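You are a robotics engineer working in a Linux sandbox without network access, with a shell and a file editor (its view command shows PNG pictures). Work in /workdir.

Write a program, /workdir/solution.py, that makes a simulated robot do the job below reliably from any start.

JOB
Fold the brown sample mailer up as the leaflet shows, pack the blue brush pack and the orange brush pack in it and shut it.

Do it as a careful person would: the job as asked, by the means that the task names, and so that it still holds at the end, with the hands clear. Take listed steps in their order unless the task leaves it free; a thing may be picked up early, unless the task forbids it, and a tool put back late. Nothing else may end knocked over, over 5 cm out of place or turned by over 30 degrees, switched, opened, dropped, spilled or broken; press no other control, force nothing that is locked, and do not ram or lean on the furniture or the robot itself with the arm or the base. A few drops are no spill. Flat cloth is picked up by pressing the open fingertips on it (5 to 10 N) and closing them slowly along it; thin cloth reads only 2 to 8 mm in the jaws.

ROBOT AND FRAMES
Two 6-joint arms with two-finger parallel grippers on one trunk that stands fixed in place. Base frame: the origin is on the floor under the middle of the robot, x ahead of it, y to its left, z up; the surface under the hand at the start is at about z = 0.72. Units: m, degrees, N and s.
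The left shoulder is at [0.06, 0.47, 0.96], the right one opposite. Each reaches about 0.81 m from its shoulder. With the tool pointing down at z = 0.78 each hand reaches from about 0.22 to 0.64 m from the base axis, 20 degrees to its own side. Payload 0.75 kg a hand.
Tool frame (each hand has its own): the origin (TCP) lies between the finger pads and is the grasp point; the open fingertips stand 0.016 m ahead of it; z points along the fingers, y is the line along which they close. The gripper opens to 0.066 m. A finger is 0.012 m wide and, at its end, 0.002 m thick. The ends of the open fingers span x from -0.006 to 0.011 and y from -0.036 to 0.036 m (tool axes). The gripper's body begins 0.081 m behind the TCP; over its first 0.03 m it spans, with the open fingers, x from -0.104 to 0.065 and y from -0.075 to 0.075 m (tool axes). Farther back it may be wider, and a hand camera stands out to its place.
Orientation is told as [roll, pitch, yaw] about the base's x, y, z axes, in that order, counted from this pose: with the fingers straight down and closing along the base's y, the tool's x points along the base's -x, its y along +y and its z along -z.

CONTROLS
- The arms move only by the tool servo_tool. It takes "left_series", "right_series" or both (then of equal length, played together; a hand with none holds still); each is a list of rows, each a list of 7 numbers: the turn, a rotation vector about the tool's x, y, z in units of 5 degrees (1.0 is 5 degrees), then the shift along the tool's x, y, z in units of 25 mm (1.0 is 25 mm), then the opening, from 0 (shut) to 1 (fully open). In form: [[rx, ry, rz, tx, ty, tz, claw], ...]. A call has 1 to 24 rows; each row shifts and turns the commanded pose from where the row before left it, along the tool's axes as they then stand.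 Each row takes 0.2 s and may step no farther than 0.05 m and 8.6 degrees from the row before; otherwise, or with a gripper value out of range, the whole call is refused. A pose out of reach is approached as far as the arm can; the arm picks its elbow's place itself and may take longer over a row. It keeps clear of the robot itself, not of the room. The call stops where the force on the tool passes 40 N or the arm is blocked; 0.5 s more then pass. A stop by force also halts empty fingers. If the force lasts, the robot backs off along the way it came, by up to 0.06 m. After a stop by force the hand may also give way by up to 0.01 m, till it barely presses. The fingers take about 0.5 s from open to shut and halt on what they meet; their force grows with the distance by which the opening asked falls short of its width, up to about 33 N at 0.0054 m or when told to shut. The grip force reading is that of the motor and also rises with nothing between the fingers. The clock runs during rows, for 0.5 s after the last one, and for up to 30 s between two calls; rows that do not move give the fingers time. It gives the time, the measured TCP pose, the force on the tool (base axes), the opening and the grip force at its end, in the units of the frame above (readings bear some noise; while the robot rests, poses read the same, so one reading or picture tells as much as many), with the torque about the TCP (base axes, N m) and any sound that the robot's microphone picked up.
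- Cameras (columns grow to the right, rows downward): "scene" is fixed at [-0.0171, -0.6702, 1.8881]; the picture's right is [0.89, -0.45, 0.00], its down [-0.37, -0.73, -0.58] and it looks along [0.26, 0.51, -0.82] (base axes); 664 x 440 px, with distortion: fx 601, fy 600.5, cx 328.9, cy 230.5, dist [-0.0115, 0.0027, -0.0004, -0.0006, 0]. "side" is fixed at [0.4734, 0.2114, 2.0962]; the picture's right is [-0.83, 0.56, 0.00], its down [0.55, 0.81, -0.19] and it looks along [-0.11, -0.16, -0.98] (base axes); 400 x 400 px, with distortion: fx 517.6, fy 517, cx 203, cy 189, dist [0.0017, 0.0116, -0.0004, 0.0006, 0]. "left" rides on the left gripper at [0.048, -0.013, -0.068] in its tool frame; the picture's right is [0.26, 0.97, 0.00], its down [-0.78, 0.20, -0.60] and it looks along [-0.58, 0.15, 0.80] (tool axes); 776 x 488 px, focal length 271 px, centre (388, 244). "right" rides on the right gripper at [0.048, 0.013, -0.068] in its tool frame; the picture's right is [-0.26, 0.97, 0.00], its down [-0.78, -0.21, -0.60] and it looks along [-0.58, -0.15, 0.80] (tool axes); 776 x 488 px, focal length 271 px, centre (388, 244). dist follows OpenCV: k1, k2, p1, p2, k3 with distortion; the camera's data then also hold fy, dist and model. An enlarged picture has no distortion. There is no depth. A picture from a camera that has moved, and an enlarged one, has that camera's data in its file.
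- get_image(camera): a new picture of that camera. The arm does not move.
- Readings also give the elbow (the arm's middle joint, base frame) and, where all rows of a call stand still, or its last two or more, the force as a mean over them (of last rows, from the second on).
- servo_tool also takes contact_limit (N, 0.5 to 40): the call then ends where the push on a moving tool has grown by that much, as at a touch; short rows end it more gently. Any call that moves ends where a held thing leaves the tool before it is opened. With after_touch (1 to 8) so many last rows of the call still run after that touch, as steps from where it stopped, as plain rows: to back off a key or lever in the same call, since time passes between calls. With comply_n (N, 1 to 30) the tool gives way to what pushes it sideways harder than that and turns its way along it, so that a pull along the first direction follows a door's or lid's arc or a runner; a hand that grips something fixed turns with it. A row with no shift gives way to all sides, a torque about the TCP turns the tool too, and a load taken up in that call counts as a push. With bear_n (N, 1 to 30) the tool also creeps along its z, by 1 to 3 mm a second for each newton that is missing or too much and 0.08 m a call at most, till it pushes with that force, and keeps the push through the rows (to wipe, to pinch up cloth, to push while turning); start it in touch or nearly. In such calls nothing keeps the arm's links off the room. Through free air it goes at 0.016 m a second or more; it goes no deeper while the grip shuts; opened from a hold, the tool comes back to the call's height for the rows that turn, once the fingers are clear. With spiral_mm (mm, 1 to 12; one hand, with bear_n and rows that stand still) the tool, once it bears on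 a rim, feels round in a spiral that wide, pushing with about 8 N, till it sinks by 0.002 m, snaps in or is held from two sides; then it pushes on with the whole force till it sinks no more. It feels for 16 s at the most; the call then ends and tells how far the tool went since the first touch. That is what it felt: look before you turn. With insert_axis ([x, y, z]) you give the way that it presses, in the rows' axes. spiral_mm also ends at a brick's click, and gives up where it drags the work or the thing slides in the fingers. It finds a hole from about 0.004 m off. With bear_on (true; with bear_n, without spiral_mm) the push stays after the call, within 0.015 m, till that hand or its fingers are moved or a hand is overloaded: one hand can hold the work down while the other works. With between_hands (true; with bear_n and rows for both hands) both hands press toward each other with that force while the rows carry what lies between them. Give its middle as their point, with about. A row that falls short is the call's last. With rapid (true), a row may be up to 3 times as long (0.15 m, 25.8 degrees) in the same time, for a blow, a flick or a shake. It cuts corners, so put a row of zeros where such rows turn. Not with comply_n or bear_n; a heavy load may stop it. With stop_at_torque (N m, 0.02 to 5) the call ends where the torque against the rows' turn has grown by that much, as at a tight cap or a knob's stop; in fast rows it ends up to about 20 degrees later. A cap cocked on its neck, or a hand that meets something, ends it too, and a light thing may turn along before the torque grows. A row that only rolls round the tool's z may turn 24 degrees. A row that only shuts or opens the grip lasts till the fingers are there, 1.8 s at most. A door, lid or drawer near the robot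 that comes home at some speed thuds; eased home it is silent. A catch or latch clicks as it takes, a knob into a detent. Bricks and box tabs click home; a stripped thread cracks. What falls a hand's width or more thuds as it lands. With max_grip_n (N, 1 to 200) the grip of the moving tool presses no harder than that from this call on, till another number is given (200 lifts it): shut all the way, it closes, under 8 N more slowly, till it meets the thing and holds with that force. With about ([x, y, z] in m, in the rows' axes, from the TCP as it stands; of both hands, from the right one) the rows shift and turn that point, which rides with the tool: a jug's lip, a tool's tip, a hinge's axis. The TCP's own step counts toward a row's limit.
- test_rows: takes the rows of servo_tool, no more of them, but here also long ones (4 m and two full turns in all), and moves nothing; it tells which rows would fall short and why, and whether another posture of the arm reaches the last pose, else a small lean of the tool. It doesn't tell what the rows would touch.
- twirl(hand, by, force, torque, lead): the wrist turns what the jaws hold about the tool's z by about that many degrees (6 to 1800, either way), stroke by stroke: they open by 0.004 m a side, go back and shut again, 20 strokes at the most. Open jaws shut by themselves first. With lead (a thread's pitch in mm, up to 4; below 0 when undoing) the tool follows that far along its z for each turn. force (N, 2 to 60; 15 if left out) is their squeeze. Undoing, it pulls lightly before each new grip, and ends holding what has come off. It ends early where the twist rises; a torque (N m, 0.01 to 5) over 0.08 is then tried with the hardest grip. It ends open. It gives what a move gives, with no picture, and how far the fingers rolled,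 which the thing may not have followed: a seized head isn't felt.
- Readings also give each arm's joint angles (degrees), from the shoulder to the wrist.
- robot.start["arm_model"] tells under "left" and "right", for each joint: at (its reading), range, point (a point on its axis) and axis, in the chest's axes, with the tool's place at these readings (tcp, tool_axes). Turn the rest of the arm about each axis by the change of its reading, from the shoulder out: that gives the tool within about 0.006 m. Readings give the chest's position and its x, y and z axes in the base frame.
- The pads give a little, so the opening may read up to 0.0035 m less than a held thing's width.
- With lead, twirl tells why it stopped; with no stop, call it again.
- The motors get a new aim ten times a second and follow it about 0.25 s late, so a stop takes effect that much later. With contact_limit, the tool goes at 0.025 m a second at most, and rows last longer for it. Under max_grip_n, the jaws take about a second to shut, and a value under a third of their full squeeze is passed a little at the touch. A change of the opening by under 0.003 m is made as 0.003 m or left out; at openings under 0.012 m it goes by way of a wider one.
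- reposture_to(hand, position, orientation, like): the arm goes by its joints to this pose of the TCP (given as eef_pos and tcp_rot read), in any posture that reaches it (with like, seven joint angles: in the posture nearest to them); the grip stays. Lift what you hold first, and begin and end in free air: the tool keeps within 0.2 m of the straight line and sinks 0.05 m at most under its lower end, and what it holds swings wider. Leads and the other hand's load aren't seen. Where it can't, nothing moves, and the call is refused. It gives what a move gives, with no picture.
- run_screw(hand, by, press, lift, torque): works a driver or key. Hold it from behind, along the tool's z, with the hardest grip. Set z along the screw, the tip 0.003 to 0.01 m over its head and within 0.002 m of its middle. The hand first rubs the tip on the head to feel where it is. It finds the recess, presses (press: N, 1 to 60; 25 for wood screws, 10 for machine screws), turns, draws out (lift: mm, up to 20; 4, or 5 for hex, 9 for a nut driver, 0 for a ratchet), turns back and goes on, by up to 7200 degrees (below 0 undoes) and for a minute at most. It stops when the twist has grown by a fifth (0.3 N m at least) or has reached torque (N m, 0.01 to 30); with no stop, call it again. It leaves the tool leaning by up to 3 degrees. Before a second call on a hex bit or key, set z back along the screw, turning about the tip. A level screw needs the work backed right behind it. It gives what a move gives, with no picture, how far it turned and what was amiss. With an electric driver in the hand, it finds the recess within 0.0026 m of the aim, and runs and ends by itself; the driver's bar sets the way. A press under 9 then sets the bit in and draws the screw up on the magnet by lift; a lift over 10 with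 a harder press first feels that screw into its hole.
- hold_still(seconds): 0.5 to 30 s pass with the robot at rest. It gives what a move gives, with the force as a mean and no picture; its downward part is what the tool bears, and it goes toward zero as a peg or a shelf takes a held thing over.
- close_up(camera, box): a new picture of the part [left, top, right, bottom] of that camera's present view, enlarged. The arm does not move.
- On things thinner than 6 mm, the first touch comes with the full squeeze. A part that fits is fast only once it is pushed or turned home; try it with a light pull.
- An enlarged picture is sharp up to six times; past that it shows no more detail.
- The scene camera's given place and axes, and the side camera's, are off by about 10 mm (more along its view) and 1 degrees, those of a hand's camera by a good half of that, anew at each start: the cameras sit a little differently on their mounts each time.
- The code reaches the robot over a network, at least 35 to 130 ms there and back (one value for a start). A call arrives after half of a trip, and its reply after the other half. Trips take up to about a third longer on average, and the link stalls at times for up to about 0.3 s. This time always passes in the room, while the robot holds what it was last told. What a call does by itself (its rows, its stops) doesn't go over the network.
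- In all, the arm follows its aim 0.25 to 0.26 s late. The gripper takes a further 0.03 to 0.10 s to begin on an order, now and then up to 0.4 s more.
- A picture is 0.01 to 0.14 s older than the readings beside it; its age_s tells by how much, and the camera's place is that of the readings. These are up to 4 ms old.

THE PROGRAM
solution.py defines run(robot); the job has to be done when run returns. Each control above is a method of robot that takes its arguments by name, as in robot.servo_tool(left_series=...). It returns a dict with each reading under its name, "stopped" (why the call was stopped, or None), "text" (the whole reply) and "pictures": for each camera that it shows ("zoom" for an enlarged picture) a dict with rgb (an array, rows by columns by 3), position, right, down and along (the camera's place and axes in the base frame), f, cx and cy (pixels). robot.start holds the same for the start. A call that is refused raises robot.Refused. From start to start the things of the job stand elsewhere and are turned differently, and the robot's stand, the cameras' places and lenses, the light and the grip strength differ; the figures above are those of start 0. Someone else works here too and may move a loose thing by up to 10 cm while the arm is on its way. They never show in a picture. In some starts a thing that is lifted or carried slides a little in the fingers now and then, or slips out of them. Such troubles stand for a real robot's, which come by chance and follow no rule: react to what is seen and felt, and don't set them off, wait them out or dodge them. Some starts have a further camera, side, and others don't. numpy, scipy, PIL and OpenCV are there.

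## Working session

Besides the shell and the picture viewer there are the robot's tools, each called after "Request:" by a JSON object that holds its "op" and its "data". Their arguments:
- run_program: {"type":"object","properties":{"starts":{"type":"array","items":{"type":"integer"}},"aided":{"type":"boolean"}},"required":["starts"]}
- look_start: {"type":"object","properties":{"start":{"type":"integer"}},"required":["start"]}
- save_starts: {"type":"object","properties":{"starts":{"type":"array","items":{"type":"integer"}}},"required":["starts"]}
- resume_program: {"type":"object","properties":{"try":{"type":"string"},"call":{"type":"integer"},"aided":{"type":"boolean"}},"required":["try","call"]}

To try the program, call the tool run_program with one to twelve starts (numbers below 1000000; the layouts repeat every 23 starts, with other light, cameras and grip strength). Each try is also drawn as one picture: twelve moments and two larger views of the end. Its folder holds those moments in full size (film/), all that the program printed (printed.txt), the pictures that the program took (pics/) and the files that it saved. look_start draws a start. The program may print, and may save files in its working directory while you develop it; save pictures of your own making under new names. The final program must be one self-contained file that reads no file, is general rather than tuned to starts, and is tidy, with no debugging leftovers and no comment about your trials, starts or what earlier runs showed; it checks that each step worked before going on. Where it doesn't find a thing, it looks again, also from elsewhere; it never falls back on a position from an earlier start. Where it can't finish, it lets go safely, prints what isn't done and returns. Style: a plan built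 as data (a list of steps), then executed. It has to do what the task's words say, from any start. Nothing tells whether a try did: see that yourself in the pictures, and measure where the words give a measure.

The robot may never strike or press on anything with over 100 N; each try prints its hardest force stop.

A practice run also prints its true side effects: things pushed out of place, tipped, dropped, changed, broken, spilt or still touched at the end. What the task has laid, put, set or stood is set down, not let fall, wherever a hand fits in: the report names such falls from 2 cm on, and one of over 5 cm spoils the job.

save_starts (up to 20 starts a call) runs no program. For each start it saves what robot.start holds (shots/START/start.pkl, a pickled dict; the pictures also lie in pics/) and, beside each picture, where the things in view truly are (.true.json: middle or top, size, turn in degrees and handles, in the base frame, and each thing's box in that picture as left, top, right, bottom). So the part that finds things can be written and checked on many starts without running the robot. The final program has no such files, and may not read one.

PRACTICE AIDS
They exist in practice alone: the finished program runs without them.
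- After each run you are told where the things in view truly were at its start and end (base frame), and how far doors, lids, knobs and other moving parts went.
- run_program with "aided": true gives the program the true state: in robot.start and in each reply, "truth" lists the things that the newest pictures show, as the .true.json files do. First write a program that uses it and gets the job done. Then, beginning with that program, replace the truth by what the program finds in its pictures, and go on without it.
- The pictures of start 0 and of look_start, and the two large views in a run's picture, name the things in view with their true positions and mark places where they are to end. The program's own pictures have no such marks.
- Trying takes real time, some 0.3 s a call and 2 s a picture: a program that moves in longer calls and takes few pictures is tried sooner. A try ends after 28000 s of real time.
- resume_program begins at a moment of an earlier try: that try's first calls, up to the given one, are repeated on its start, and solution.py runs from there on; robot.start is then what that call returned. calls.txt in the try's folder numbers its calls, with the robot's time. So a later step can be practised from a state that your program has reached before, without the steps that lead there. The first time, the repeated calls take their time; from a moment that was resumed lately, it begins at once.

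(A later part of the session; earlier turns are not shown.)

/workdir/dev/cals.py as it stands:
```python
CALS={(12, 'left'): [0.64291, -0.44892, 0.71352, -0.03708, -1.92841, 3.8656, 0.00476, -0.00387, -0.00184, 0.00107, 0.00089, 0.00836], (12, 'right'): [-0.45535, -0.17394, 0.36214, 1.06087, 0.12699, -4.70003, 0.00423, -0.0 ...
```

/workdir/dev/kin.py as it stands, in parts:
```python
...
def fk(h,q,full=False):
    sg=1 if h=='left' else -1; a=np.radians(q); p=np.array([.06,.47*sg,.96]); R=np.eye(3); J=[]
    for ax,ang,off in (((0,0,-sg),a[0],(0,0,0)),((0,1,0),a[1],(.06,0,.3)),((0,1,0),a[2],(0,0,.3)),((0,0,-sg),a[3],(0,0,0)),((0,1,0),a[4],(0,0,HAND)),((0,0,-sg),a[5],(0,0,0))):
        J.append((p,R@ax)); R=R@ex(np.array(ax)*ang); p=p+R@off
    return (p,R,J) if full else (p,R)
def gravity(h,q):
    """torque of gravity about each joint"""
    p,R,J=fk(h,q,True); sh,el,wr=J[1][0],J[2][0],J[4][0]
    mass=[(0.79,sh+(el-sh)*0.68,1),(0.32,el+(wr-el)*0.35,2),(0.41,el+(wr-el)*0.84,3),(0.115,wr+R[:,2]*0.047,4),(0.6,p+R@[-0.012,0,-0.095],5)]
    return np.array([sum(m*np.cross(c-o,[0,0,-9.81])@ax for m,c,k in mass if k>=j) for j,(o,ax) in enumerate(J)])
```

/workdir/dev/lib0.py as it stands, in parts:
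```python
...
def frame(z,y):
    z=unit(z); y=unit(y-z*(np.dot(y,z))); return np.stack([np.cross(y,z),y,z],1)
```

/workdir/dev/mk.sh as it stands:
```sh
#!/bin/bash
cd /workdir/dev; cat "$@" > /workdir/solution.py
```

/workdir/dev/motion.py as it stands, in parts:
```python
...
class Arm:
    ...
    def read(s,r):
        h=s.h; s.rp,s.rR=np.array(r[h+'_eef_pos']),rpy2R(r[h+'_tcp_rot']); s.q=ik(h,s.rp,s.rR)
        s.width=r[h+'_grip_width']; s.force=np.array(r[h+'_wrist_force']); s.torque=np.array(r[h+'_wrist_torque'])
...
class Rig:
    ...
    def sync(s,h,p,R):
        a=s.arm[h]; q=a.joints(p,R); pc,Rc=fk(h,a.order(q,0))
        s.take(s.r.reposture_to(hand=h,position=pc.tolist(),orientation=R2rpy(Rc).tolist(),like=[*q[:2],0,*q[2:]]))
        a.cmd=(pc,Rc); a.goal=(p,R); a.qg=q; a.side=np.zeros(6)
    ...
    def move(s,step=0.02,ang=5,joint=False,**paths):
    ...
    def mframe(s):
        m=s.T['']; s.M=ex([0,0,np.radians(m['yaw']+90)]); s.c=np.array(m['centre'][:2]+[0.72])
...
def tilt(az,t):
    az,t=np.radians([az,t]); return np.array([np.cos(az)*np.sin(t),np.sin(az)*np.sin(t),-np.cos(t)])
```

Request:
{"op": "run_program", "data": {"starts": [12,5], "aided": true}}

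```text
start 12: the program ran to its end; ended at 278 s after 151 calls; force stops 0; side effects: none; picture: runs/015_start12/film.png
truly, at the start (base frame, m): brown sample mailer middle [0.359, 0.101, 0.721], turned -59.0 degrees; blue brush pack middle [0.473, -0.228, 0.733], turned -70.0 degrees; brown sample mailer inside top [0.362, 0.103, 0.723], turned -59.0 degrees; orange brush pack middle [0.398, -0.256, 0.733], turned -70.0 degrees; black sample tray middle [0.435, -0.242, 0.724], turned -160.0 degrees; brown sample mailer front wall middle [0.288, 0.058, 0.721], turned to 0.0 degrees (shut 90.0, open 0.0); brown sample mailer left outer wall middle [0.295, 0.208, 0.721], turned to -0.0 degrees (shut 90.0, open 0.0); brown sample mailer back wall middle [0.43, 0.143, 0.721], turned to -0.0 degrees (shut 90.0, open 0.0); brown sample mailer left front ear middle [0.231, 0.155, 0.721], turned to -0.0 degrees (shut 90.0, open 0.0); brown sample mailer left back ear middle [0.371, 0.239, 0.721], turned to 0.0 degrees (shut 90.0, open 0.0); brown sample mailer left wall top middle [0.277, 0.238, 0.721], turned to -0.0 degrees (shut 90.0, open 0.0); brown sample mailer right outer wall middle [0.423, -0.007, 0.721], turned to -0.0 degrees (shut 90.0, open 0.0); brown sample mailer right front ear middle [0.347, -0.038, 0.721], turned to -0.0 degrees (shut 90.0, open 0.0); brown sample mailer left inner wall middle [0.259, 0.267, 0.721], turned to -0.0 degrees (shut 90.0, open 0.0); brown sample mailer right back ear middle [0.487, 0.046, 0.721], turned to 0.0 degrees (shut 90.0, open 0.0); brown sample mailer right inner wall middle [0.459, -0.066, 0.721], turned to -0.0 degrees (shut 90.0, open 0.0)
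truly, at the end (base frame, m): brown sample mailer middle [0.359, 0.101, 0.721], turned -59.0 degrees; blue brush pack middle [0.473, -0.228, 0.733], turned -70.0 degrees; brown sample mailer inside top [0.362, 0.103, 0.723], turned -59.0 degrees; orange brush pack middle [0.398, -0.256, 0.733], turned -70.0 degrees; brown sample mailer left lid wing middle [0.446, 0.275, 0.721], turned to 0.0 degrees (shut 90.0, open 0.0); brown sample mailer left back ear middle [0.371, 0.239, 0.721], turned to 0.0 degrees (shut 90.0, open 0.0); brown sample mailer right front ear middle [0.347, -0.038, 0.721], turned to -0.0 degrees (shut 90.0, open 0.0); brown sample mailer lid middle [0.5, 0.185, 0.721], turned to -0.0 degrees (shut 90.0, open 0.0); brown sample mailer right outer wall middle [0.423, -0.007, 0.721], turned to -0.0 degrees (shut 90.0, open 0.0); brown sample mailer right wall top middle [0.441, -0.037, 0.721], turned to -0.0 degrees (shut 90.0, open 0.0); brown sample mailer back wall middle [0.43, 0.143, 0.721], turned to -0.0 degrees (shut 90.0, open 0.0); brown sample mailer right inner wall middle [0.459, -0.066, 0.721], turned to -0.0 degrees (shut 90.0, open 0.0); brown sample mailer left outer wall middle [0.295, 0.208, 0.721], turned to -0.0 degrees (shut 90.0, open 0.0); brown sample mailer tuck flap middle [0.567, 0.225, 0.721], turned to -0.0 degrees (shut 90.0, open 0.0); brown sample mailer left wall top middle [0.277, 0.238, 0.721], turned to -0.0 degrees (shut 90.0, open 0.0); brown sample mailer front wall middle [0.288, 0.058, 0.721], turned to 0.0 degrees (shut 90.0, open 0.0)
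truly, parts that move: brown sample mailer front wall turns from 90 (shut) to 0 (open) degrees: 0 at the start, 0 to 0 on the way, 0 at the end; brown sample mailer left outer wall turns from 90 (shut) to 0 (open) degrees: -0 at the start, -0 to -0 on the way, -0 at the end; brown sample mailer back wall turns from 90 (shut) to 0 (open) degrees: -0 at the start, -0 to -0 on the way, -0 at the end; brown sample mailer left front ear turns from 90 (shut) to 0 (open) degrees: -0 at the start, -0 to -0 on the way, -0 at the end; brown sample mailer left back ear turns from 90 (shut) to 0 (open) degrees: 0 at the start, 0 to 0 on the way, 0 at the end; brown sample mailer left wall top turns from 90 (shut) to 0 (open) degrees: -0 at the start, -0 to -0 on the way, -0 at the end; brown sample mailer right outer wall turns from 90 (shut) to 0 (open) degrees: -0 at the start, -0 to -0 on the way, -0 at the end; brown sample mailer right front ear turns from 90 (shut) to 0 (open) degrees: -0 at the start, -0 to -0 on the way, -0 at the end

start 5: the program ran to its end; ended at 271 s after 151 calls; force stops 0; side effects: none; picture: runs/015_start5/film.png
truly, at the start (base frame, m): brown sample mailer middle [0.321, 0.132, 0.721], turned -107.0 degrees; blue brush pack middle [0.418, -0.19, 0.733], turned 144.0 degrees; brown sample mailer inside top [0.325, 0.131, 0.723], turned -107.0 degrees; orange brush pack middle [0.465, -0.126, 0.733], turned 144.0 degrees; brown sample mailer left back ear middle [0.432, 0.216, 0.721], turned to 0.0 degrees (shut 90.0, open 0.0); brown sample mailer back wall middle [0.401, 0.108, 0.721], turned to -0.0 degrees (shut 90.0, open 0.0); brown sample mailer left outer wall middle [0.358, 0.252, 0.721], turned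 to -0.0 degrees (shut 90.0, open 0.0); brown sample mailer left lid wing middle [0.509, 0.185, 0.721], turned to 0.0 degrees (shut 90.0, open 0.0); brown sample mailer left wall top middle [0.368, 0.285, 0.721], turned to -0.0 degrees (shut 90.0, open 0.0); brown sample mailer lid middle [0.478, 0.084, 0.721], turned to -0.0 degrees (shut 90.0, open 0.0); brown sample mailer left inner wall middle [0.378, 0.318, 0.721], turned to -0.0 degrees (shut 90.0, open 0.0); brown sample mailer left front ear middle [0.276, 0.264, 0.721], turned to -0.0 degrees (shut 90.0, open 0.0); brown sample mailer right inner wall middle [0.265, -0.053, 0.721], turned to -0.0 degrees (shut 90.0, open 0.0); brown sample mailer front wall middle [0.242, 0.157, 0.721], turned to 0.0 degrees (shut 90.0, open 0.0); black sample tray middle [0.441, -0.158, 0.724], turned 54.0 degrees; brown sample mailer right wall top middle [0.275, -0.021, 0.721], turned to -0.0 degrees (shut 90.0, open 0.0)
truly, at the end (base frame, m): brown sample mailer middle [0.321, 0.132, 0.721], turned -107.0 degrees; blue brush pack middle [0.418, -0.19, 0.733], turned 144.0 degrees; brown sample mailer inside top [0.325, 0.131, 0.723], turned -107.0 degrees; orange brush pack middle [0.465, -0.126, 0.733], turned 144.0 degrees; brown sample mailer left inner wall middle [0.378, 0.318, 0.721], turned to -0.0 degrees (shut 90.0, open 0.0); brown sample mailer left wall top middle [0.368, 0.285, 0.721], turned to -0.0 degrees (shut 90.0, open 0.0); brown sample mailer left back ear middle [0.432, 0.216, 0.721], turned to 0.0 degrees (shut 90.0, open 0.0); brown sample mailer left outer wall middle [0.358, 0.252, 0.721], turned to -0.0 degrees (shut 90.0, open 0.0); brown sample mailer right back ear middle [0.366, 0.001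, 0.721], turned to 0.0 degrees (shut 90.0, open 0.0); brown sample mailer right wall top middle [0.275, -0.021, 0.721], turned to -0.0 degrees (shut 90.0, open 0.0); brown sample mailer right inner wall middle [0.265, -0.053, 0.721], turned to -0.0 degrees (shut 90.0, open 0.0); brown sample mailer right outer wall middle [0.285, 0.013, 0.721], turned to -0.0 degrees (shut 90.0, open 0.0); brown sample mailer left lid wing middle [0.509, 0.185, 0.721], turned to 0.0 degrees (shut 90.0, open 0.0); brown sample mailer right lid wing middle [0.448, -0.016, 0.721], turned to 0.0 degrees (shut 90.0, open 0.0); brown sample mailer left front ear middle [0.276, 0.264, 0.721], turned to -0.0 degrees (shut 90.0, open 0.0); black sample tray middle [0.441, -0.158, 0.724], turned 54.0 degrees
truly, parts that move: brown sample mailer left back ear turns from 90 (shut) to 0 (open) degrees: 0 at the start, 0 to 0 on the way, 0 at the end; brown sample mailer back wall turns from 90 (shut) to 0 (open) degrees: -0 at the start, -0 to -0 on the way, -0 at the end; brown sample mailer left outer wall turns from 90 (shut) to 0 (open) degrees: -0 at the start, -0 to -0 on the way, -0 at the end; brown sample mailer left lid wing turns from 90 (shut) to 0 (open) degrees: 0 at the start, 0 to 0 on the way, 0 at the end; brown sample mailer left wall top turns from 90 (shut) to 0 (open) degrees: -0 at the start, -0 to -0 on the way, -0 at the end; brown sample mailer lid turns from 90 (shut) to 0 (open) degrees: -0 at the start, -0 to -0 on the way, -0 at the end; brown sample mailer left inner wall turns from 90 (shut) to 0 (open) degrees: -0 at the start, -0 to -0 on the way, -0 at the end; brown sample mailer left front ear turns from 90 (shut) to 0 (open) degrees: -0 at the start, -0 to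 -0 on the way, -0 at the end
```

```bash
cd /workdir/dev; cat > t4.py <<'E'
exec(open('lib0.py').read()); exec(open('kin.py').read())
from scipy.optimize import least_squares
import matplotlib; matplotlib.use('Agg')
import matplotlib.pyplot as plt
E
python3 -c "import matplotlib" 2>&1; cat > t4.py <<'E'
exec(open('lib0.py').read()); exec(open('kin.py').read())
from scipy.optimize import least_squares
for s in (12,5):
  log=pickle.load(open(f'../runs/015_start{s}/log.pkl','rb'))
  for h,L in log.items():
    o=np.array([l[0] for l in L]); q=np.array([l[1] for l in L]); hold=np.array([l[4] for l in L])>0; g=np.array([gravity(h,x) for x in q])
    print(s,h,'creep in hold',abs(q[hold]-q[np.roll(hold,-1)]).mean(0))
    o,q,g=o[~hold],q[~hold],g[~hold]
    for j in range(6):
        def f(x,full):
            eq=o[1:,j]+x[0]*g[1:,j]+x[1]; P=x[2]+(x[3]*abs(g[1:,j]) if full else 0)
            return np.r_[np.clip(q[:-1,j],eq-P,eq+P)-q[1:,j],x[3]*0.01,x[0]*0.01]
        a=least_squares(f,[0.1,0,0.3,0],args=(0,)); r=least_squares(f,a.x,args=(1,))
        print('  j',j,'g %.2f±%.2f'%(g[:,j].mean(),g[:,j].std()),a.x[:3].round(3),'%.3f'%a.fun.std(),'|',r.x.round(3),'%.3f'%r.fun.std())
E
python3 t4.py
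```

```text
Traceback (most recent call last):
  File "<string>", line 1, in <module>
    import matplotlib
ModuleNotFoundError: No module named 'matplotlib'
12 left creep in hold [0.0356 0.0555 0.151  0.1133 0.0445 0.1365]
  j 0 g 0.00±0.00 [ 0.    -0.159  0.211] 0.132 | [ 0.    -0.159  0.211  0.   ] 0.132
  j 1 g 5.47±1.12 [0.2   0.127 0.943] 0.143 | [0.229 0.01  0.373 0.11 ] 0.123
  j 2 g 2.78±0.27 [-0.07   0.431  0.428] 0.152 | [-0.085  0.472  0.055  0.132] 0.149
  j 3 g -0.04±0.10 [1.267 0.174 0.158] 0.310 | [ 1.251  0.175  0.18  -0.264] 0.309
  j 4 g 0.04±0.15 [ 0.211 -0.009  0.25 ] 0.189 | [ 0.19  -0.008  0.272 -0.181] 0.188
  j 5 g 0.01±0.02 [ 0.637 -0.226  0.216] 0.358 | [ 0.454 -0.233  0.249 -2.275] 0.356
12 right creep in hold [0.0449 0.082  0.1312 0.1941 0.1085 0.1538]
  j 0 g 0.00±0.00 [0.    0.013 0.14 ] 0.099 | [0.    0.013 0.14  0.   ] 0.099
  j 1 g 6.13±0.80 [ 0.211 -0.044  1.044] 0.105 | [0.162 0.282 0.484 0.09 ] 0.097
  j 2 g 3.02±0.27 [0.044 0.233 0.4  ] 0.186 | [ 0.041  0.237 -0.075  0.158] 0.183
  j 3 g -0.09±0.12 [0.004 0.022 0.243] 0.219 | [ 0.063  0.015  0.284 -0.36 ] 0.217
  j 4 g 0.12±0.14 [ 0.021 -0.037  0.283] 0.217 | [ 0.019 -0.038  0.279  0.026] 0.217
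  j 5 g 0.00±0.01 [-2.149 -0.076  0.144] 0.290 | [-2.31  -0.072  0.113  2.837] 0.289
5 left creep in hold [0.0412 0.0499 0.1206 0.1356 0.0955 0.1584]
  j 0 g 0.00±0.00 [ 0.    -0.143  0.207] 0.139 | [ 0.    -0.143  0.207  0.   ] 0.139
  j 1 g 5.47±1.12 [0.195 0.267 1.058] 0.140 | [0.206 0.221 0.872 0.035] 0.138
  j 2 g 2.78±0.27 [0.043 0.053 0.315] 0.217 | [ 0.001  0.174 -0.144  0.164] 0.214
  j 3 g -0.04±0.10 [1.   0.13 0.22] 0.352 | [0.917 0.134 0.173 0.55 ] 0.351
  j 4 g 0.04±0.15 [0.101 0.021 0.284] 0.235 | [ 0.033  0.041  0.333 -0.401] 0.232
  j 5 g 0.01±0.02 [-8.031 -0.183  0.234] 0.360 | [-5.019 -0.179  0.15   6.007] 0.355
5 right creep in hold [0.0413 0.0956 0.1232 0.1013 0.0818 0.0744]
  j 0 g 0.00±0.00 [0.    0.044 0.162] 0.146 | [0.    0.044 0.162 0.   ] 0.146
  j 1 g 6.13±0.80 [ 0.245 -0.178  1.069] 0.148 | [0.143 0.478 0.372 0.109] 0.144
  j 2 g 3.02±0.27 [-0.188  0.896  0.415] 0.176 | [-0.188  0.896  0.408  0.002] 0.176
  j 3 g -0.09±0.12 [-0.345 -0.031  0.232] 0.230 | [-0.342 -0.029  0.224  0.064] 0.230
  j 4 g 0.12±0.14 [-0.252 -0.02   0.284] 0.227 | [-0.253 -0.015  0.321 -0.234] 0.227
  j 5 g 0.00±0.01 [-2.61  -0.042  0.234] 0.321 | [-2.701 -0.047  0.285 -4.097] 0.319
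```

```bash
cd /workdir/dev; cat > t4.py <<'E'
exec(open('lib0.py').read()); exec(open('kin.py').read())
from scipy.optimize import least_squares
for s in (12,5):
  log=pickle.load(open(f'../runs/015_start{s}/log.pkl','rb'))
  for h,L in log.items():
    o=np.array([l[0] for l in L]); q=np.array([l[1] for l in L]); hold=np.array([l[4] for l in L])>0; g=np.array([gravity(h,x) for x in q])
    P=np.array([fk(h,x)[0] for x in q])*1000
    print(s,h,'creep in hold mm',abs(P[hold]-P[np.roll(hold,-1)]).mean(0))
    if s==12 and h=='left':
        for i in range(8,36): print(hold[i]*1,(o[i]-o[i-1]).round(1),(q[i]-o[i]).round(2))
    o,q,g,P=o[~hold],q[~hold],g[~hold],P[~hold]
    def pred(x):
        eq=o[1:]+np.array([0,.2,.13,.3,.3,0])*g[1:]+x[:6]; W=x[6:12]+np.array([0,.1,.1,0,0,0])*abs(g[1:])
        return np.clip(q[:-1],eq-W,eq+W)
    r=least_squares(lambda x:(pred(x)-q[1:]).ravel(),np.r_[np.zeros(6),np.ones(6)*.2]); print(r.x.round(2))
    E=np.array([fk(h,x)[0] for x in pred(r.x)])*1000-P[1:]; print('  pos res',E.std(0),abs(E).max(0))
E
python3 t4.py; grep -n "left_eef_pos\|tcp_rot" ../runs/015_start12/calls.txt | head -3; head -5 ../runs/015_start12/calls.txt | cut -c1-300; python3 - <<'E'
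import pickle
s=pickle.load(open('/workdir/shots/5/start.pkl','rb'))
for k,v in s.items():
    if k not in('pictures','arm_model','text'): print(k,v)
E
```

```text
12 left creep in hold mm [0.8667 0.3467 0.7867]
1 [0. 0. 0. 0. 0. 0.] [ 0.1   0.42  0.15 -0.23  0.09  0.57]
0 [  7.9   1.6   1.4  29.9 -19.1  69.3] [-0.1   0.25  0.34  0.06 -0.13 -0.21]
0 [ 0.2 -0.3 -0.2 -0.1  0.2 -0.1] [-0.21  0.44  0.58  0.4  -0.22 -0.38]
0 [-2.2  2.9 -0.1 -0.1  1.  -0.8] [ 0.29  0.09  0.54  0.35 -0.41 -0.17]
0 [-0.3 -0.1  0.5 -0.4  0.  -0.6] [ 0.29  0.26  0.07  0.03 -0.39  0.13]
0 [ 3.9  0.4 -1.2 -0.3 -0.1  0.2] [-0.27  0.11  0.82  0.05 -0.05 -0.06]
0 [ 0.4  0.1  0.  -0.3  0.9  0.3] [-0.29  0.03  0.69 -0.01 -0.29 -0.16]
0 [ 1.9 -5.4  0.1 -3.2  2.2  0.3] [-0.32  1.76  0.69 -0.04 -0.17  0.09]
0 [-0.  -2.5  3.7 -1.9 -0.6  1. ] [-0.24  1.71 -0.31  0.58  0.56 -0.61]
1 [0. 0. 0. 0. 0. 0.] [-0.3   1.57 -0.01  0.7   0.45 -0.81]
0 [  9.1   6.3  -0.8 -36.2   0.5 -85. ] [-0.18  0.24  0.55  0.4  -0.1  -0.18]
0 [ 0.1  0.1 -0.1 -0.6  0.1  0.1] [-0.22  0.11  0.65  0.25 -0.17 -0.1 ]
0 [-3.2  3.6 -1.2 -3.1  1.2 -0.7] [-0.18 -0.12  0.93  0.62 -0.29 -0.49]
0 [-0.3  0.   0.1 -0.1 -0.3  0.2] [-0.07  0.08  0.8   0.24 -0.05 -0.59]
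0 [-1.8 -1.3  0.7 -4.9  6.2 -1.4] [ 0.21  1.36  0.02  0.24 -0.15 -0.01]
0 [-0.1  0.1 -0.3  0.1  0.1 -0.2] [ 0.26  1.24  0.26  0.08 -0.12  0.16]
0 [ 0.3 -0.8  0.7  1.8 -0.3 -0.6] [-0.07  1.93 -0.14 -0.03 -0.06  0.09]
0 [ 0.   0.1  0.3 -0.1  0.4 -0.2] [-0.05  1.61  0.05  0.05 -0.56  0.13]
1 [0. 0. 0. 0. 0. 0.] [-0.1   1.55  0.19  0.13 -0.58 -0.28]
0 [ -1.4  27.4 -47.   30.8  24.6  63.3] [ 0.12  0.52  0.42 -0.04  0.02 -0.07]
0 [ 0.1 -0.4  0.2 -0.   0.1  0.5] [-0.03  0.86  0.33 -0.01 -0.22 -0.38]
0 [ 0.6  0.1 -0.8 -0.6  0.9 -0. ] [-0.2   0.86  0.74  0.01 -0.31  0.03]
0 [ 1.1 -1.   1.3  2.  -1.5 -0.1] [-0.25  1.75 -0.36 -0.38  0.33  0.05]
0 [-0.5 -0.2  0.4 -0.4 -0.4  0.2] [-0.02  1.99 -0.52  0.22  0.52 -0.2 ]
0 [-0.3 -0.1 -0.   0.3  0.2 -0.2] [ 0.22  1.99 -0.38 -0.18  0.34  0.1 ]
0 [ 0.1 -0.3  0.2 -0.4 -0.2 -0.1] [ 0.08  2.18 -0.08  0.27  0.11 -0.05]
0 [-2.3  0.8 -1.2 -0.3 -1.2  1.1] [ 0.21  1.5   0.75  0.25  0.1  -0.22]
1 [0. 0. 0. 0. 0. 0.] [ 0.14  1.46  0.61  0.21  0.01 -0.24]
[-0.16  0.16 -0.13  0.13 -0.01 -0.22  0.21  0.42  0.15  0.17  0.25  0.21]
  pos res [0.9    0.7081 0.8016] [2.8811 1.9308 2.8357]
12 right creep in hold mm [0.8533 0.54   1.1   ]
[ 0.01  0.05 -0.02  0.04 -0.07 -0.09  0.14  0.44  0.1   0.24  0.27  0.14]
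  pos res [0.8074 0.7416 0.8681] [2.2142 1.8923 2.0704]
5 left creep in hold mm [0.76   0.3333 0.5867]
[-0.14  0.28 -0.19  0.1   0.01 -0.24  0.21  0.52  0.04  0.24  0.29  0.24]
  pos res [1.0303 0.8739 1.1146] [3.9662 2.3708 5.2543]
5 right creep in hold mm [0.6333 0.5    0.9867]
[ 0.04  0.13 -0.06  0.03 -0.08 -0.06  0.16  0.43  0.09  0.23  0.27  0.24]
  pos res [0.8803 0.9434 1.1272] [2.8084 2.5172 3.1558]
1 1.9 s reposture_to
2 4.0 s reposture_to
3 9.4 s servo_tool
4 12.7 s servo_tool
5 13.5 s servo_tool
stopped None
clock 0.0
left_eef_pos [0.4132, 0.1885, 0.9489]
left_tcp_rot [0.3, 0.5, 0.0]
left_wrist_force [-0.1, -0.4, 0.2]
left_wrist_torque [0.05, -0.01, -0.03]
left_grip_width 0.0659
left_gripper_force 0.1
left_joint angles [38.5, 20.8, 0.0, 82.8, 0.1, 77.0, 38.4]
left_elbow [0.187, 0.3691, 1.219]
right_eef_pos [0.3318, -0.1231, 0.9872]
right_tcp_rot [-0.5, 0.4, 0.0]
right_wrist_force [0.3, 0.1, 0.5]
right_wrist_torque [0.0, 0.0, 0.0]
right_grip_width 0.0659
right_gripper_force 0.0
right_joint angles [51.9, 17.3, 0.0, 80.7, 0.0, 82.7, 51.8]
right_elbow [0.15, -0.3553, 1.2289]
chest position [0.0, -0.0, 0.96]
chest axes [[1.0, -0.0004, 0.0], [0.0004, 1.0, 0.0], [0.0, 0.0, 1.0]]
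```

```bash
cd /workdir/dev; cat > t5.py <<'E'
exec(open('lib0.py').read()); exec(open('kin.py').read())
def jac(h,q):
    p,R,J=fk(h,q,True); return np.array([np.r_[np.cross(ax,p-o),ax] for o,ax in J]).T
for s in (12,5):
  log=pickle.load(open(f'../runs/015_start{s}/log.pkl','rb'))
  for h,L in log.items():
    o=np.array([l[0] for l in L]); q=np.array([l[1] for l in L]); g=np.array([gravity(h,x) for x in q])
    tau=np.array([jac(h,l[1]).T@np.r_[l[2],l[3]] for l in L])
    print(s,h)
    for j in range(6):
        A=np.stack([q[:,j]-o[:,j],g[:,j],np.ones(len(q))],1); x=np.linalg.lstsq(A,tau[:,j],rcond=None)[0]
        print('  ',j,x.round(3),'res %.3f of %.3f'%((A@x-tau[:,j]).std(),tau[:,j].std()),'mean tau %.2f'%tau[:,j].mean())
E
python3 t5.py
```

```text
12 left
   0 [0.149 0.    0.027] res 0.249 of 0.252 mean tau 0.01
   1 [ 0.203 -0.014 -0.092] res 0.366 of 0.395 mean tau 0.05
   2 [ 1.578 -0.035 -0.238] res 0.415 of 0.742 mean tau 0.03
   3 [ 0.016  0.169 -0.011] res 0.086 of 0.088 mean tau -0.02
   4 [ 0.068  0.03  -0.003] res 0.388 of 0.389 mean tau -0.00
   5 [ 0.008  0.262 -0.002] res 0.020 of 0.021 mean tau -0.00
12 right
   0 [ 0.202  0.    -0.008] res 0.241 of 0.243 mean tau -0.01
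   1 [ 0.401 -0.087  0.131] res 0.411 of 0.531 mean tau 0.16
   2 [ 1.328 -0.356  0.581] res 0.511 of 0.724 mean tau -0.02
   3 [ 0.058 -0.062 -0.001] res 0.093 of 0.094 mean tau 0.01
   4 [ 0.24  -0.041 -0.042] res 0.374 of 0.382 mean tau -0.05
   5 [0.015 0.302 0.002] res 0.026 of 0.027 mean tau 0.00
5 left
   0 [0.156 0.    0.037] res 0.223 of 0.226 mean tau 0.02
   1 [ 0.214 -0.029 -0.043] res 0.328 of 0.371 mean tau 0.05
   2 [ 1.24  -0.259  0.49 ] res 0.575 of 0.724 mean tau -0.00
   3 [ 0.016  0.124 -0.006] res 0.099 of 0.100 mean tau -0.01
   4 [ 0.177  0.012 -0.016] res 0.391 of 0.395 mean tau -0.02
   5 [0.013 0.09  0.003] res 0.027 of 0.028 mean tau 0.00
5 right
   0 [ 0.047  0.    -0.015] res 0.237 of 0.237 mean tau -0.01
   1 [ 0.387 -0.062 -0.021] res 0.330 of 0.461 mean tau 0.18
   2 [ 1.028 -0.086 -0.15 ] res 0.433 of 0.592 mean tau -0.06
   3 [ 0.033 -0.039  0.002] res 0.089 of 0.090 mean tau 0.01
   4 [ 0.099 -0.183 -0.054] res 0.339 of 0.341 mean tau -0.08
   5 [ 0.002 -0.494  0.007] res 0.025 of 0.026 mean tau 0.00
```

```bash
cd /workdir/dev; cat > e11.py <<'E'
def run(robot):
    b=Rig(robot); b.mframe(); rng=np.random.default_rng(1); log=[]; h='left'; a=b.arm[h]; a.cal=np.array(CALS[12,h])
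    for P,az,t in (((.42,.42),0,0),((.42,.42),-90,35),((.42,.42),0,35),((.52,.44),-45,30),((.52,.44),90,25),((.52,.44),0,5)):
        R=frame(tilt(az,t),np.array([0,1.,0]) if az!=-90 and az!=90 else np.array([1.,0,0])*np.sign(az)*-1)
        at=lambda d:np.array([*P,.72])+np.array(d)/1000-R@[.004,0,.016]
        b.sync(h,at((0,0,100)),R); b.move(left=[(at((0,0,8)),R,0)])
        for d in [(0,0,z) for z in (8,6,4,2,0,-2,-4,-6)]+[(x,y,-6) for x,y in ((3,0),(6,0),(0,0),(-6,0),(0,0),(0,5),(0,10),(0,0),(0,-10),(0,0))]+[(0,0,z) for z in (-3,0,3,6)]:
            b.move(left=[(at(d),R,0)]*3); log.append((P,az,t,d,a.qc,a.q,a.force,a.torque,a.pose))
        b.move(left=[(at((0,0,100)),R,0)])
    pickle.dump(log,open('log.pkl','wb'))
E
./mk.sh lib0.py kin.py cals.py motion.py e11.py
```

```text
(no output)
```

Request:
{"op": "run_program", "data": {"starts": [12], "aided": true}}

```text
start 12: the program crashed; ended at 80 s after 59 calls; force stops 1, the hardest at 47 N; side effects: none; picture: runs/016_start12/film.png
truly, at the start (base frame, m): brown sample mailer middle [0.359, 0.101, 0.721], turned -59.0 degrees; blue brush pack middle [0.473, -0.228, 0.733], turned -70.0 degrees; brown sample mailer inside top [0.362, 0.103, 0.723], turned -59.0 degrees; orange brush pack middle [0.398, -0.256, 0.733], turned -70.0 degrees; black sample tray middle [0.435, -0.242, 0.724], turned -160.0 degrees; brown sample mailer front wall middle [0.288, 0.058, 0.721], turned to 0.0 degrees (shut 90.0, open 0.0); brown sample mailer left outer wall middle [0.295, 0.208, 0.721], turned to -0.0 degrees (shut 90.0, open 0.0); brown sample mailer back wall middle [0.43, 0.143, 0.721], turned to -0.0 degrees (shut 90.0, open 0.0); brown sample mailer left front ear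 middle [0.231, 0.155, 0.721], turned to -0.0 degrees (shut 90.0, open 0.0); brown sample mailer left back ear middle [0.371, 0.239, 0.721], turned to 0.0 degrees (shut 90.0, open 0.0); brown sample mailer left wall top middle [0.277, 0.238, 0.721], turned to -0.0 degrees (shut 90.0, open 0.0); brown sample mailer right outer wall middle [0.423, -0.007, 0.721], turned to -0.0 degrees (shut 90.0, open 0.0); brown sample mailer right front ear middle [0.347, -0.038, 0.721], turned to -0.0 degrees (shut 90.0, open 0.0); brown sample mailer left inner wall middle [0.259, 0.267, 0.721], turned to -0.0 degrees (shut 90.0, open 0.0); brown sample mailer right back ear middle [0.487, 0.046, 0.721], turned to 0.0 degrees (shut 90.0, open 0.0); brown sample mailer right inner wall middle [0.459, -0.066, 0.721], turned to -0.0 degrees (shut 90.0, open 0.0)
truly, at the end (base frame, m): brown sample mailer middle [0.359, 0.101, 0.721], turned -59.0 degrees; blue brush pack middle [0.473, -0.228, 0.733], turned -70.0 degrees; brown sample mailer inside top [0.362, 0.103, 0.723], turned -59.0 degrees; orange brush pack middle [0.398, -0.256, 0.733], turned -70.0 degrees; brown sample mailer left lid wing middle [0.446, 0.275, 0.721], turned to 0.0 degrees (shut 90.0, open 0.0); brown sample mailer left back ear middle [0.371, 0.239, 0.721], turned to 0.0 degrees (shut 90.0, open 0.0); brown sample mailer left inner wall middle [0.259, 0.267, 0.721], turned to -0.0 degrees (shut 90.0, open 0.0); brown sample mailer left wall top middle [0.277, 0.238, 0.721], turned to -0.0 degrees (shut 90.0, open 0.0); blue work t-shirt middle [0.455, 0.653, 0.774], its own corners (two of the hem, then the upper outer ends) [[0.494, 0.732, 0.722], [0.453, 0.688, 0.721], [0.401, 0.736, 0.746], [0.437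, 0.73, 0.721]], the middle of its top edge [0.447, 0.636, 0.813], 10% lying open; brown sample mailer tuck flap middle [0.567, 0.225, 0.721], turned to -0.0 degrees (shut 90.0, open 0.0); brown sample mailer left outer wall middle [0.295, 0.208, 0.721], turned to -0.0 degrees (shut 90.0, open 0.0); brown sample mailer lid middle [0.5, 0.185, 0.721], turned to -0.0 degrees (shut 90.0, open 0.0); brown sample mailer back wall middle [0.43, 0.143, 0.721], turned to -0.0 degrees (shut 90.0, open 0.0); black sample tray middle [0.435, -0.242, 0.724], turned -160.0 degrees; brown sample mailer left front ear middle [0.231, 0.155, 0.721], turned to -0.0 degrees (shut 90.0, open 0.0); brown sample mailer right lid wing middle [0.554, 0.095, 0.721], turned to 0.0 degrees (shut 90.0, open 0.0)
truly, parts that move: brown sample mailer front wall turns from 90 (shut) to 0 (open) degrees: 0 at the start, 0 to 0 on the way, 0 at the end; brown sample mailer left outer wall turns from 90 (shut) to 0 (open) degrees: -0 at the start, -0 to -0 on the way, -0 at the end; brown sample mailer back wall turns from 90 (shut) to 0 (open) degrees: -0 at the start, -0 to -0 on the way, -0 at the end; brown sample mailer left front ear turns from 90 (shut) to 0 (open) degrees: -0 at the start, -0 to -0 on the way, -0 at the end; brown sample mailer left back ear turns from 90 (shut) to 0 (open) degrees: 0 at the start, 0 to 0 on the way, 0 at the end; brown sample mailer left wall top turns from 90 (shut) to 0 (open) degrees: -0 at the start, -0 to -0 on the way, -0 at the end; brown sample mailer right outer wall turns from 90 (shut) to 0 (open) degrees: -0 at the start, -0 to -0 on the way, -0 at the end; brown sample mailer right front ear turns from 90 (shut) to 0 (open) degrees: -0 at the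 start, -0 to -0 on the way, -0 at the end
  ! stops so far: 1, the hardest at 47 N
  ! stopped in row 2 (left hand): the force on the tool passed its limit at 47 N (the readings are from after the stop); the commanded pose is now the measured one
Traceback (most recent call last):
  File "solution.py", line 181, in run
    b.move(left=[(at(d),R,0)]*3); log.append((P,az,t,d,a.qc,a.q,a.force,a.torque,a.pose))
    ~~~~~~^^^^^^^^^^^^^^^^^^^^^^
  File "solution.py", line 135, in move
    s.send(orders)
    ~~~~~~^^^^^^^^
  File "solution.py", line 120, in send
    if s.last['stopped'] or 'out of reach' in s.last['text']: raise Short(s.last['stopped'])
                                                              ^^^^^^^^^^^^^^^^^^^^^^^^^^^^^^
<run_path>.Short: stopped in row 2 (left hand): the force on the tool passed its limit at 47 N (the readings are from after the stop); the commanded pose is now the measured one
```

```bash
cd /workdir/dev; cat > e11.py <<'E'
def run(robot):
    b=Rig(robot); b.mframe(); rng=np.random.default_rng(1); log=[]; h='left'; a=b.arm[h]; a.cal=np.array(CALS[12,h])
    for P,az,t in (((.42,.42),0,0),((.42,.42),-90,35),((.42,.42),0,35),((.52,.44),-45,30),((.52,.44),-90,25),((.52,.44),0,5)):
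      try:
        R=frame(tilt(az,t),np.array([0,1.,0]) if az!=-90 and az!=90 else np.array([1.,0,0])*np.sign(az)*-1)
        at=lambda d:np.array([*P,.72])+np.array(d)/1000-R@[.004,0,.016]
        b.sync(h,at((0,0,100)),R); b.move(left=[(at((0,0,12)),R,0)])
        def go(d): b.move(left=[(at(d),R,0)]*3); log.append((P,az,t,d,a.qc,a.q,a.force,a.torque,a.pose))
        for z in np.arange(10,-12,-1.5):
            go((0,0,z))
            if a.force[2]>14: break
        for d in [(x,y,z) for x,y in ((2,0),(4,0),(0,0),(-4,0),(0,0),(0,5),(0,10),(0,0),(0,-10),(0,0))]+[(0,0,z+k) for k in (2,4,6,8,10)]: go(d)
        b.move(left=[(at((0,0,100)),R,0)])
      except Short as e: print(e)
    pickle.dump(log,open('log.pkl','wb'))
E
./mk.sh lib0.py kin.py cals.py motion.py e11.py
```

```text
(no output)
```

Request:
{"op": "run_program", "data": {"starts": [12], "aided": true}}

```text
start 12: the program ran to its end; ended at 221 s after 166 calls; force stops 0; side effects: none; picture: runs/017_start12/film.png
truly, at the start (base frame, m): brown sample mailer middle [0.359, 0.101, 0.721], turned -59.0 degrees; blue brush pack middle [0.473, -0.228, 0.733], turned -70.0 degrees; brown sample mailer inside top [0.362, 0.103, 0.723], turned -59.0 degrees; orange brush pack middle [0.398, -0.256, 0.733], turned -70.0 degrees; black sample tray middle [0.435, -0.242, 0.724], turned -160.0 degrees; brown sample mailer front wall middle [0.288, 0.058, 0.721], turned to 0.0 degrees (shut 90.0, open 0.0); brown sample mailer left outer wall middle [0.295, 0.208, 0.721], turned to -0.0 degrees (shut 90.0, open 0.0); brown sample mailer back wall middle [0.43, 0.143, 0.721], turned to -0.0 degrees (shut 90.0, open 0.0); brown sample mailer left front ear middle [0.231,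 0.155, 0.721], turned to -0.0 degrees (shut 90.0, open 0.0); brown sample mailer left back ear middle [0.371, 0.239, 0.721], turned to 0.0 degrees (shut 90.0, open 0.0); brown sample mailer left wall top middle [0.277, 0.238, 0.721], turned to -0.0 degrees (shut 90.0, open 0.0); brown sample mailer right outer wall middle [0.423, -0.007, 0.721], turned to -0.0 degrees (shut 90.0, open 0.0); brown sample mailer right front ear middle [0.347, -0.038, 0.721], turned to -0.0 degrees (shut 90.0, open 0.0); brown sample mailer left inner wall middle [0.259, 0.267, 0.721], turned to -0.0 degrees (shut 90.0, open 0.0); brown sample mailer right back ear middle [0.487, 0.046, 0.721], turned to 0.0 degrees (shut 90.0, open 0.0); brown sample mailer right inner wall middle [0.459, -0.066, 0.721], turned to -0.0 degrees (shut 90.0, open 0.0)
truly, at the end (base frame, m): brown sample mailer middle [0.359, 0.101, 0.721], turned -59.0 degrees; blue brush pack middle [0.473, -0.228, 0.733], turned -70.0 degrees; brown sample mailer inside top [0.362, 0.103, 0.723], turned -59.0 degrees; orange brush pack middle [0.398, -0.256, 0.733], turned -70.0 degrees; brown sample mailer left lid wing middle [0.446, 0.275, 0.721], turned to 0.0 degrees (shut 90.0, open 0.0); blue work t-shirt middle [0.455, 0.653, 0.774], its own corners (two of the hem, then the upper outer ends) [[0.494, 0.732, 0.722], [0.453, 0.688, 0.721], [0.401, 0.736, 0.746], [0.437, 0.73, 0.721]], the middle of its top edge [0.447, 0.636, 0.813], 10% lying open; brown sample mailer tuck flap middle [0.567, 0.225, 0.721], turned to -0.0 degrees (shut 90.0, open 0.0); brown sample mailer left back ear middle [0.371, 0.239, 0.721], turned to 0.0 degrees (shut 90.0, open 0.0); brown sample mailer lid middle [0.5, 0.185,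 0.721], turned to -0.0 degrees (shut 90.0, open 0.0); black sample tray middle [0.435, -0.242, 0.724], turned -160.0 degrees; brown sample mailer back wall middle [0.43, 0.143, 0.721], turned to -0.0 degrees (shut 90.0, open 0.0); brown sample mailer left inner wall middle [0.259, 0.267, 0.721], turned to -0.0 degrees (shut 90.0, open 0.0); brown sample mailer left wall top middle [0.277, 0.238, 0.721], turned to -0.0 degrees (shut 90.0, open 0.0); brown sample mailer left outer wall middle [0.295, 0.208, 0.721], turned to -0.0 degrees (shut 90.0, open 0.0); brown sample mailer right inner wall middle [0.459, -0.066, 0.721], turned to -0.0 degrees (shut 90.0, open 0.0); brown sample mailer right lid wing middle [0.554, 0.095, 0.721], turned to 0.0 degrees (shut 90.0, open 0.0)
truly, parts that move: brown sample mailer front wall turns from 90 (shut) to 0 (open) degrees: 0 at the start, 0 to 0 on the way, 0 at the end; brown sample mailer left outer wall turns from 90 (shut) to 0 (open) degrees: -0 at the start, -0 to -0 on the way, -0 at the end; brown sample mailer back wall turns from 90 (shut) to 0 (open) degrees: -0 at the start, -0 to -0 on the way, -0 at the end; brown sample mailer left front ear turns from 90 (shut) to 0 (open) degrees: -0 at the start, -0 to -0 on the way, -0 at the end; brown sample mailer left back ear turns from 90 (shut) to 0 (open) degrees: 0 at the start, 0 to 0 on the way, 0 at the end; brown sample mailer left wall top turns from 90 (shut) to 0 (open) degrees: -0 at the start, -0 to -0 on the way, -0 at the end; brown sample mailer right outer wall turns from 90 (shut) to 0 (open) degrees: -0 at the start, -0 to -0 on the way, -0 at the end; brown sample mailer right front ear turns from 90 (shut) to 0 (open) degrees: -0 at the start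, -0 to -0 on the way, -0 at the end
```

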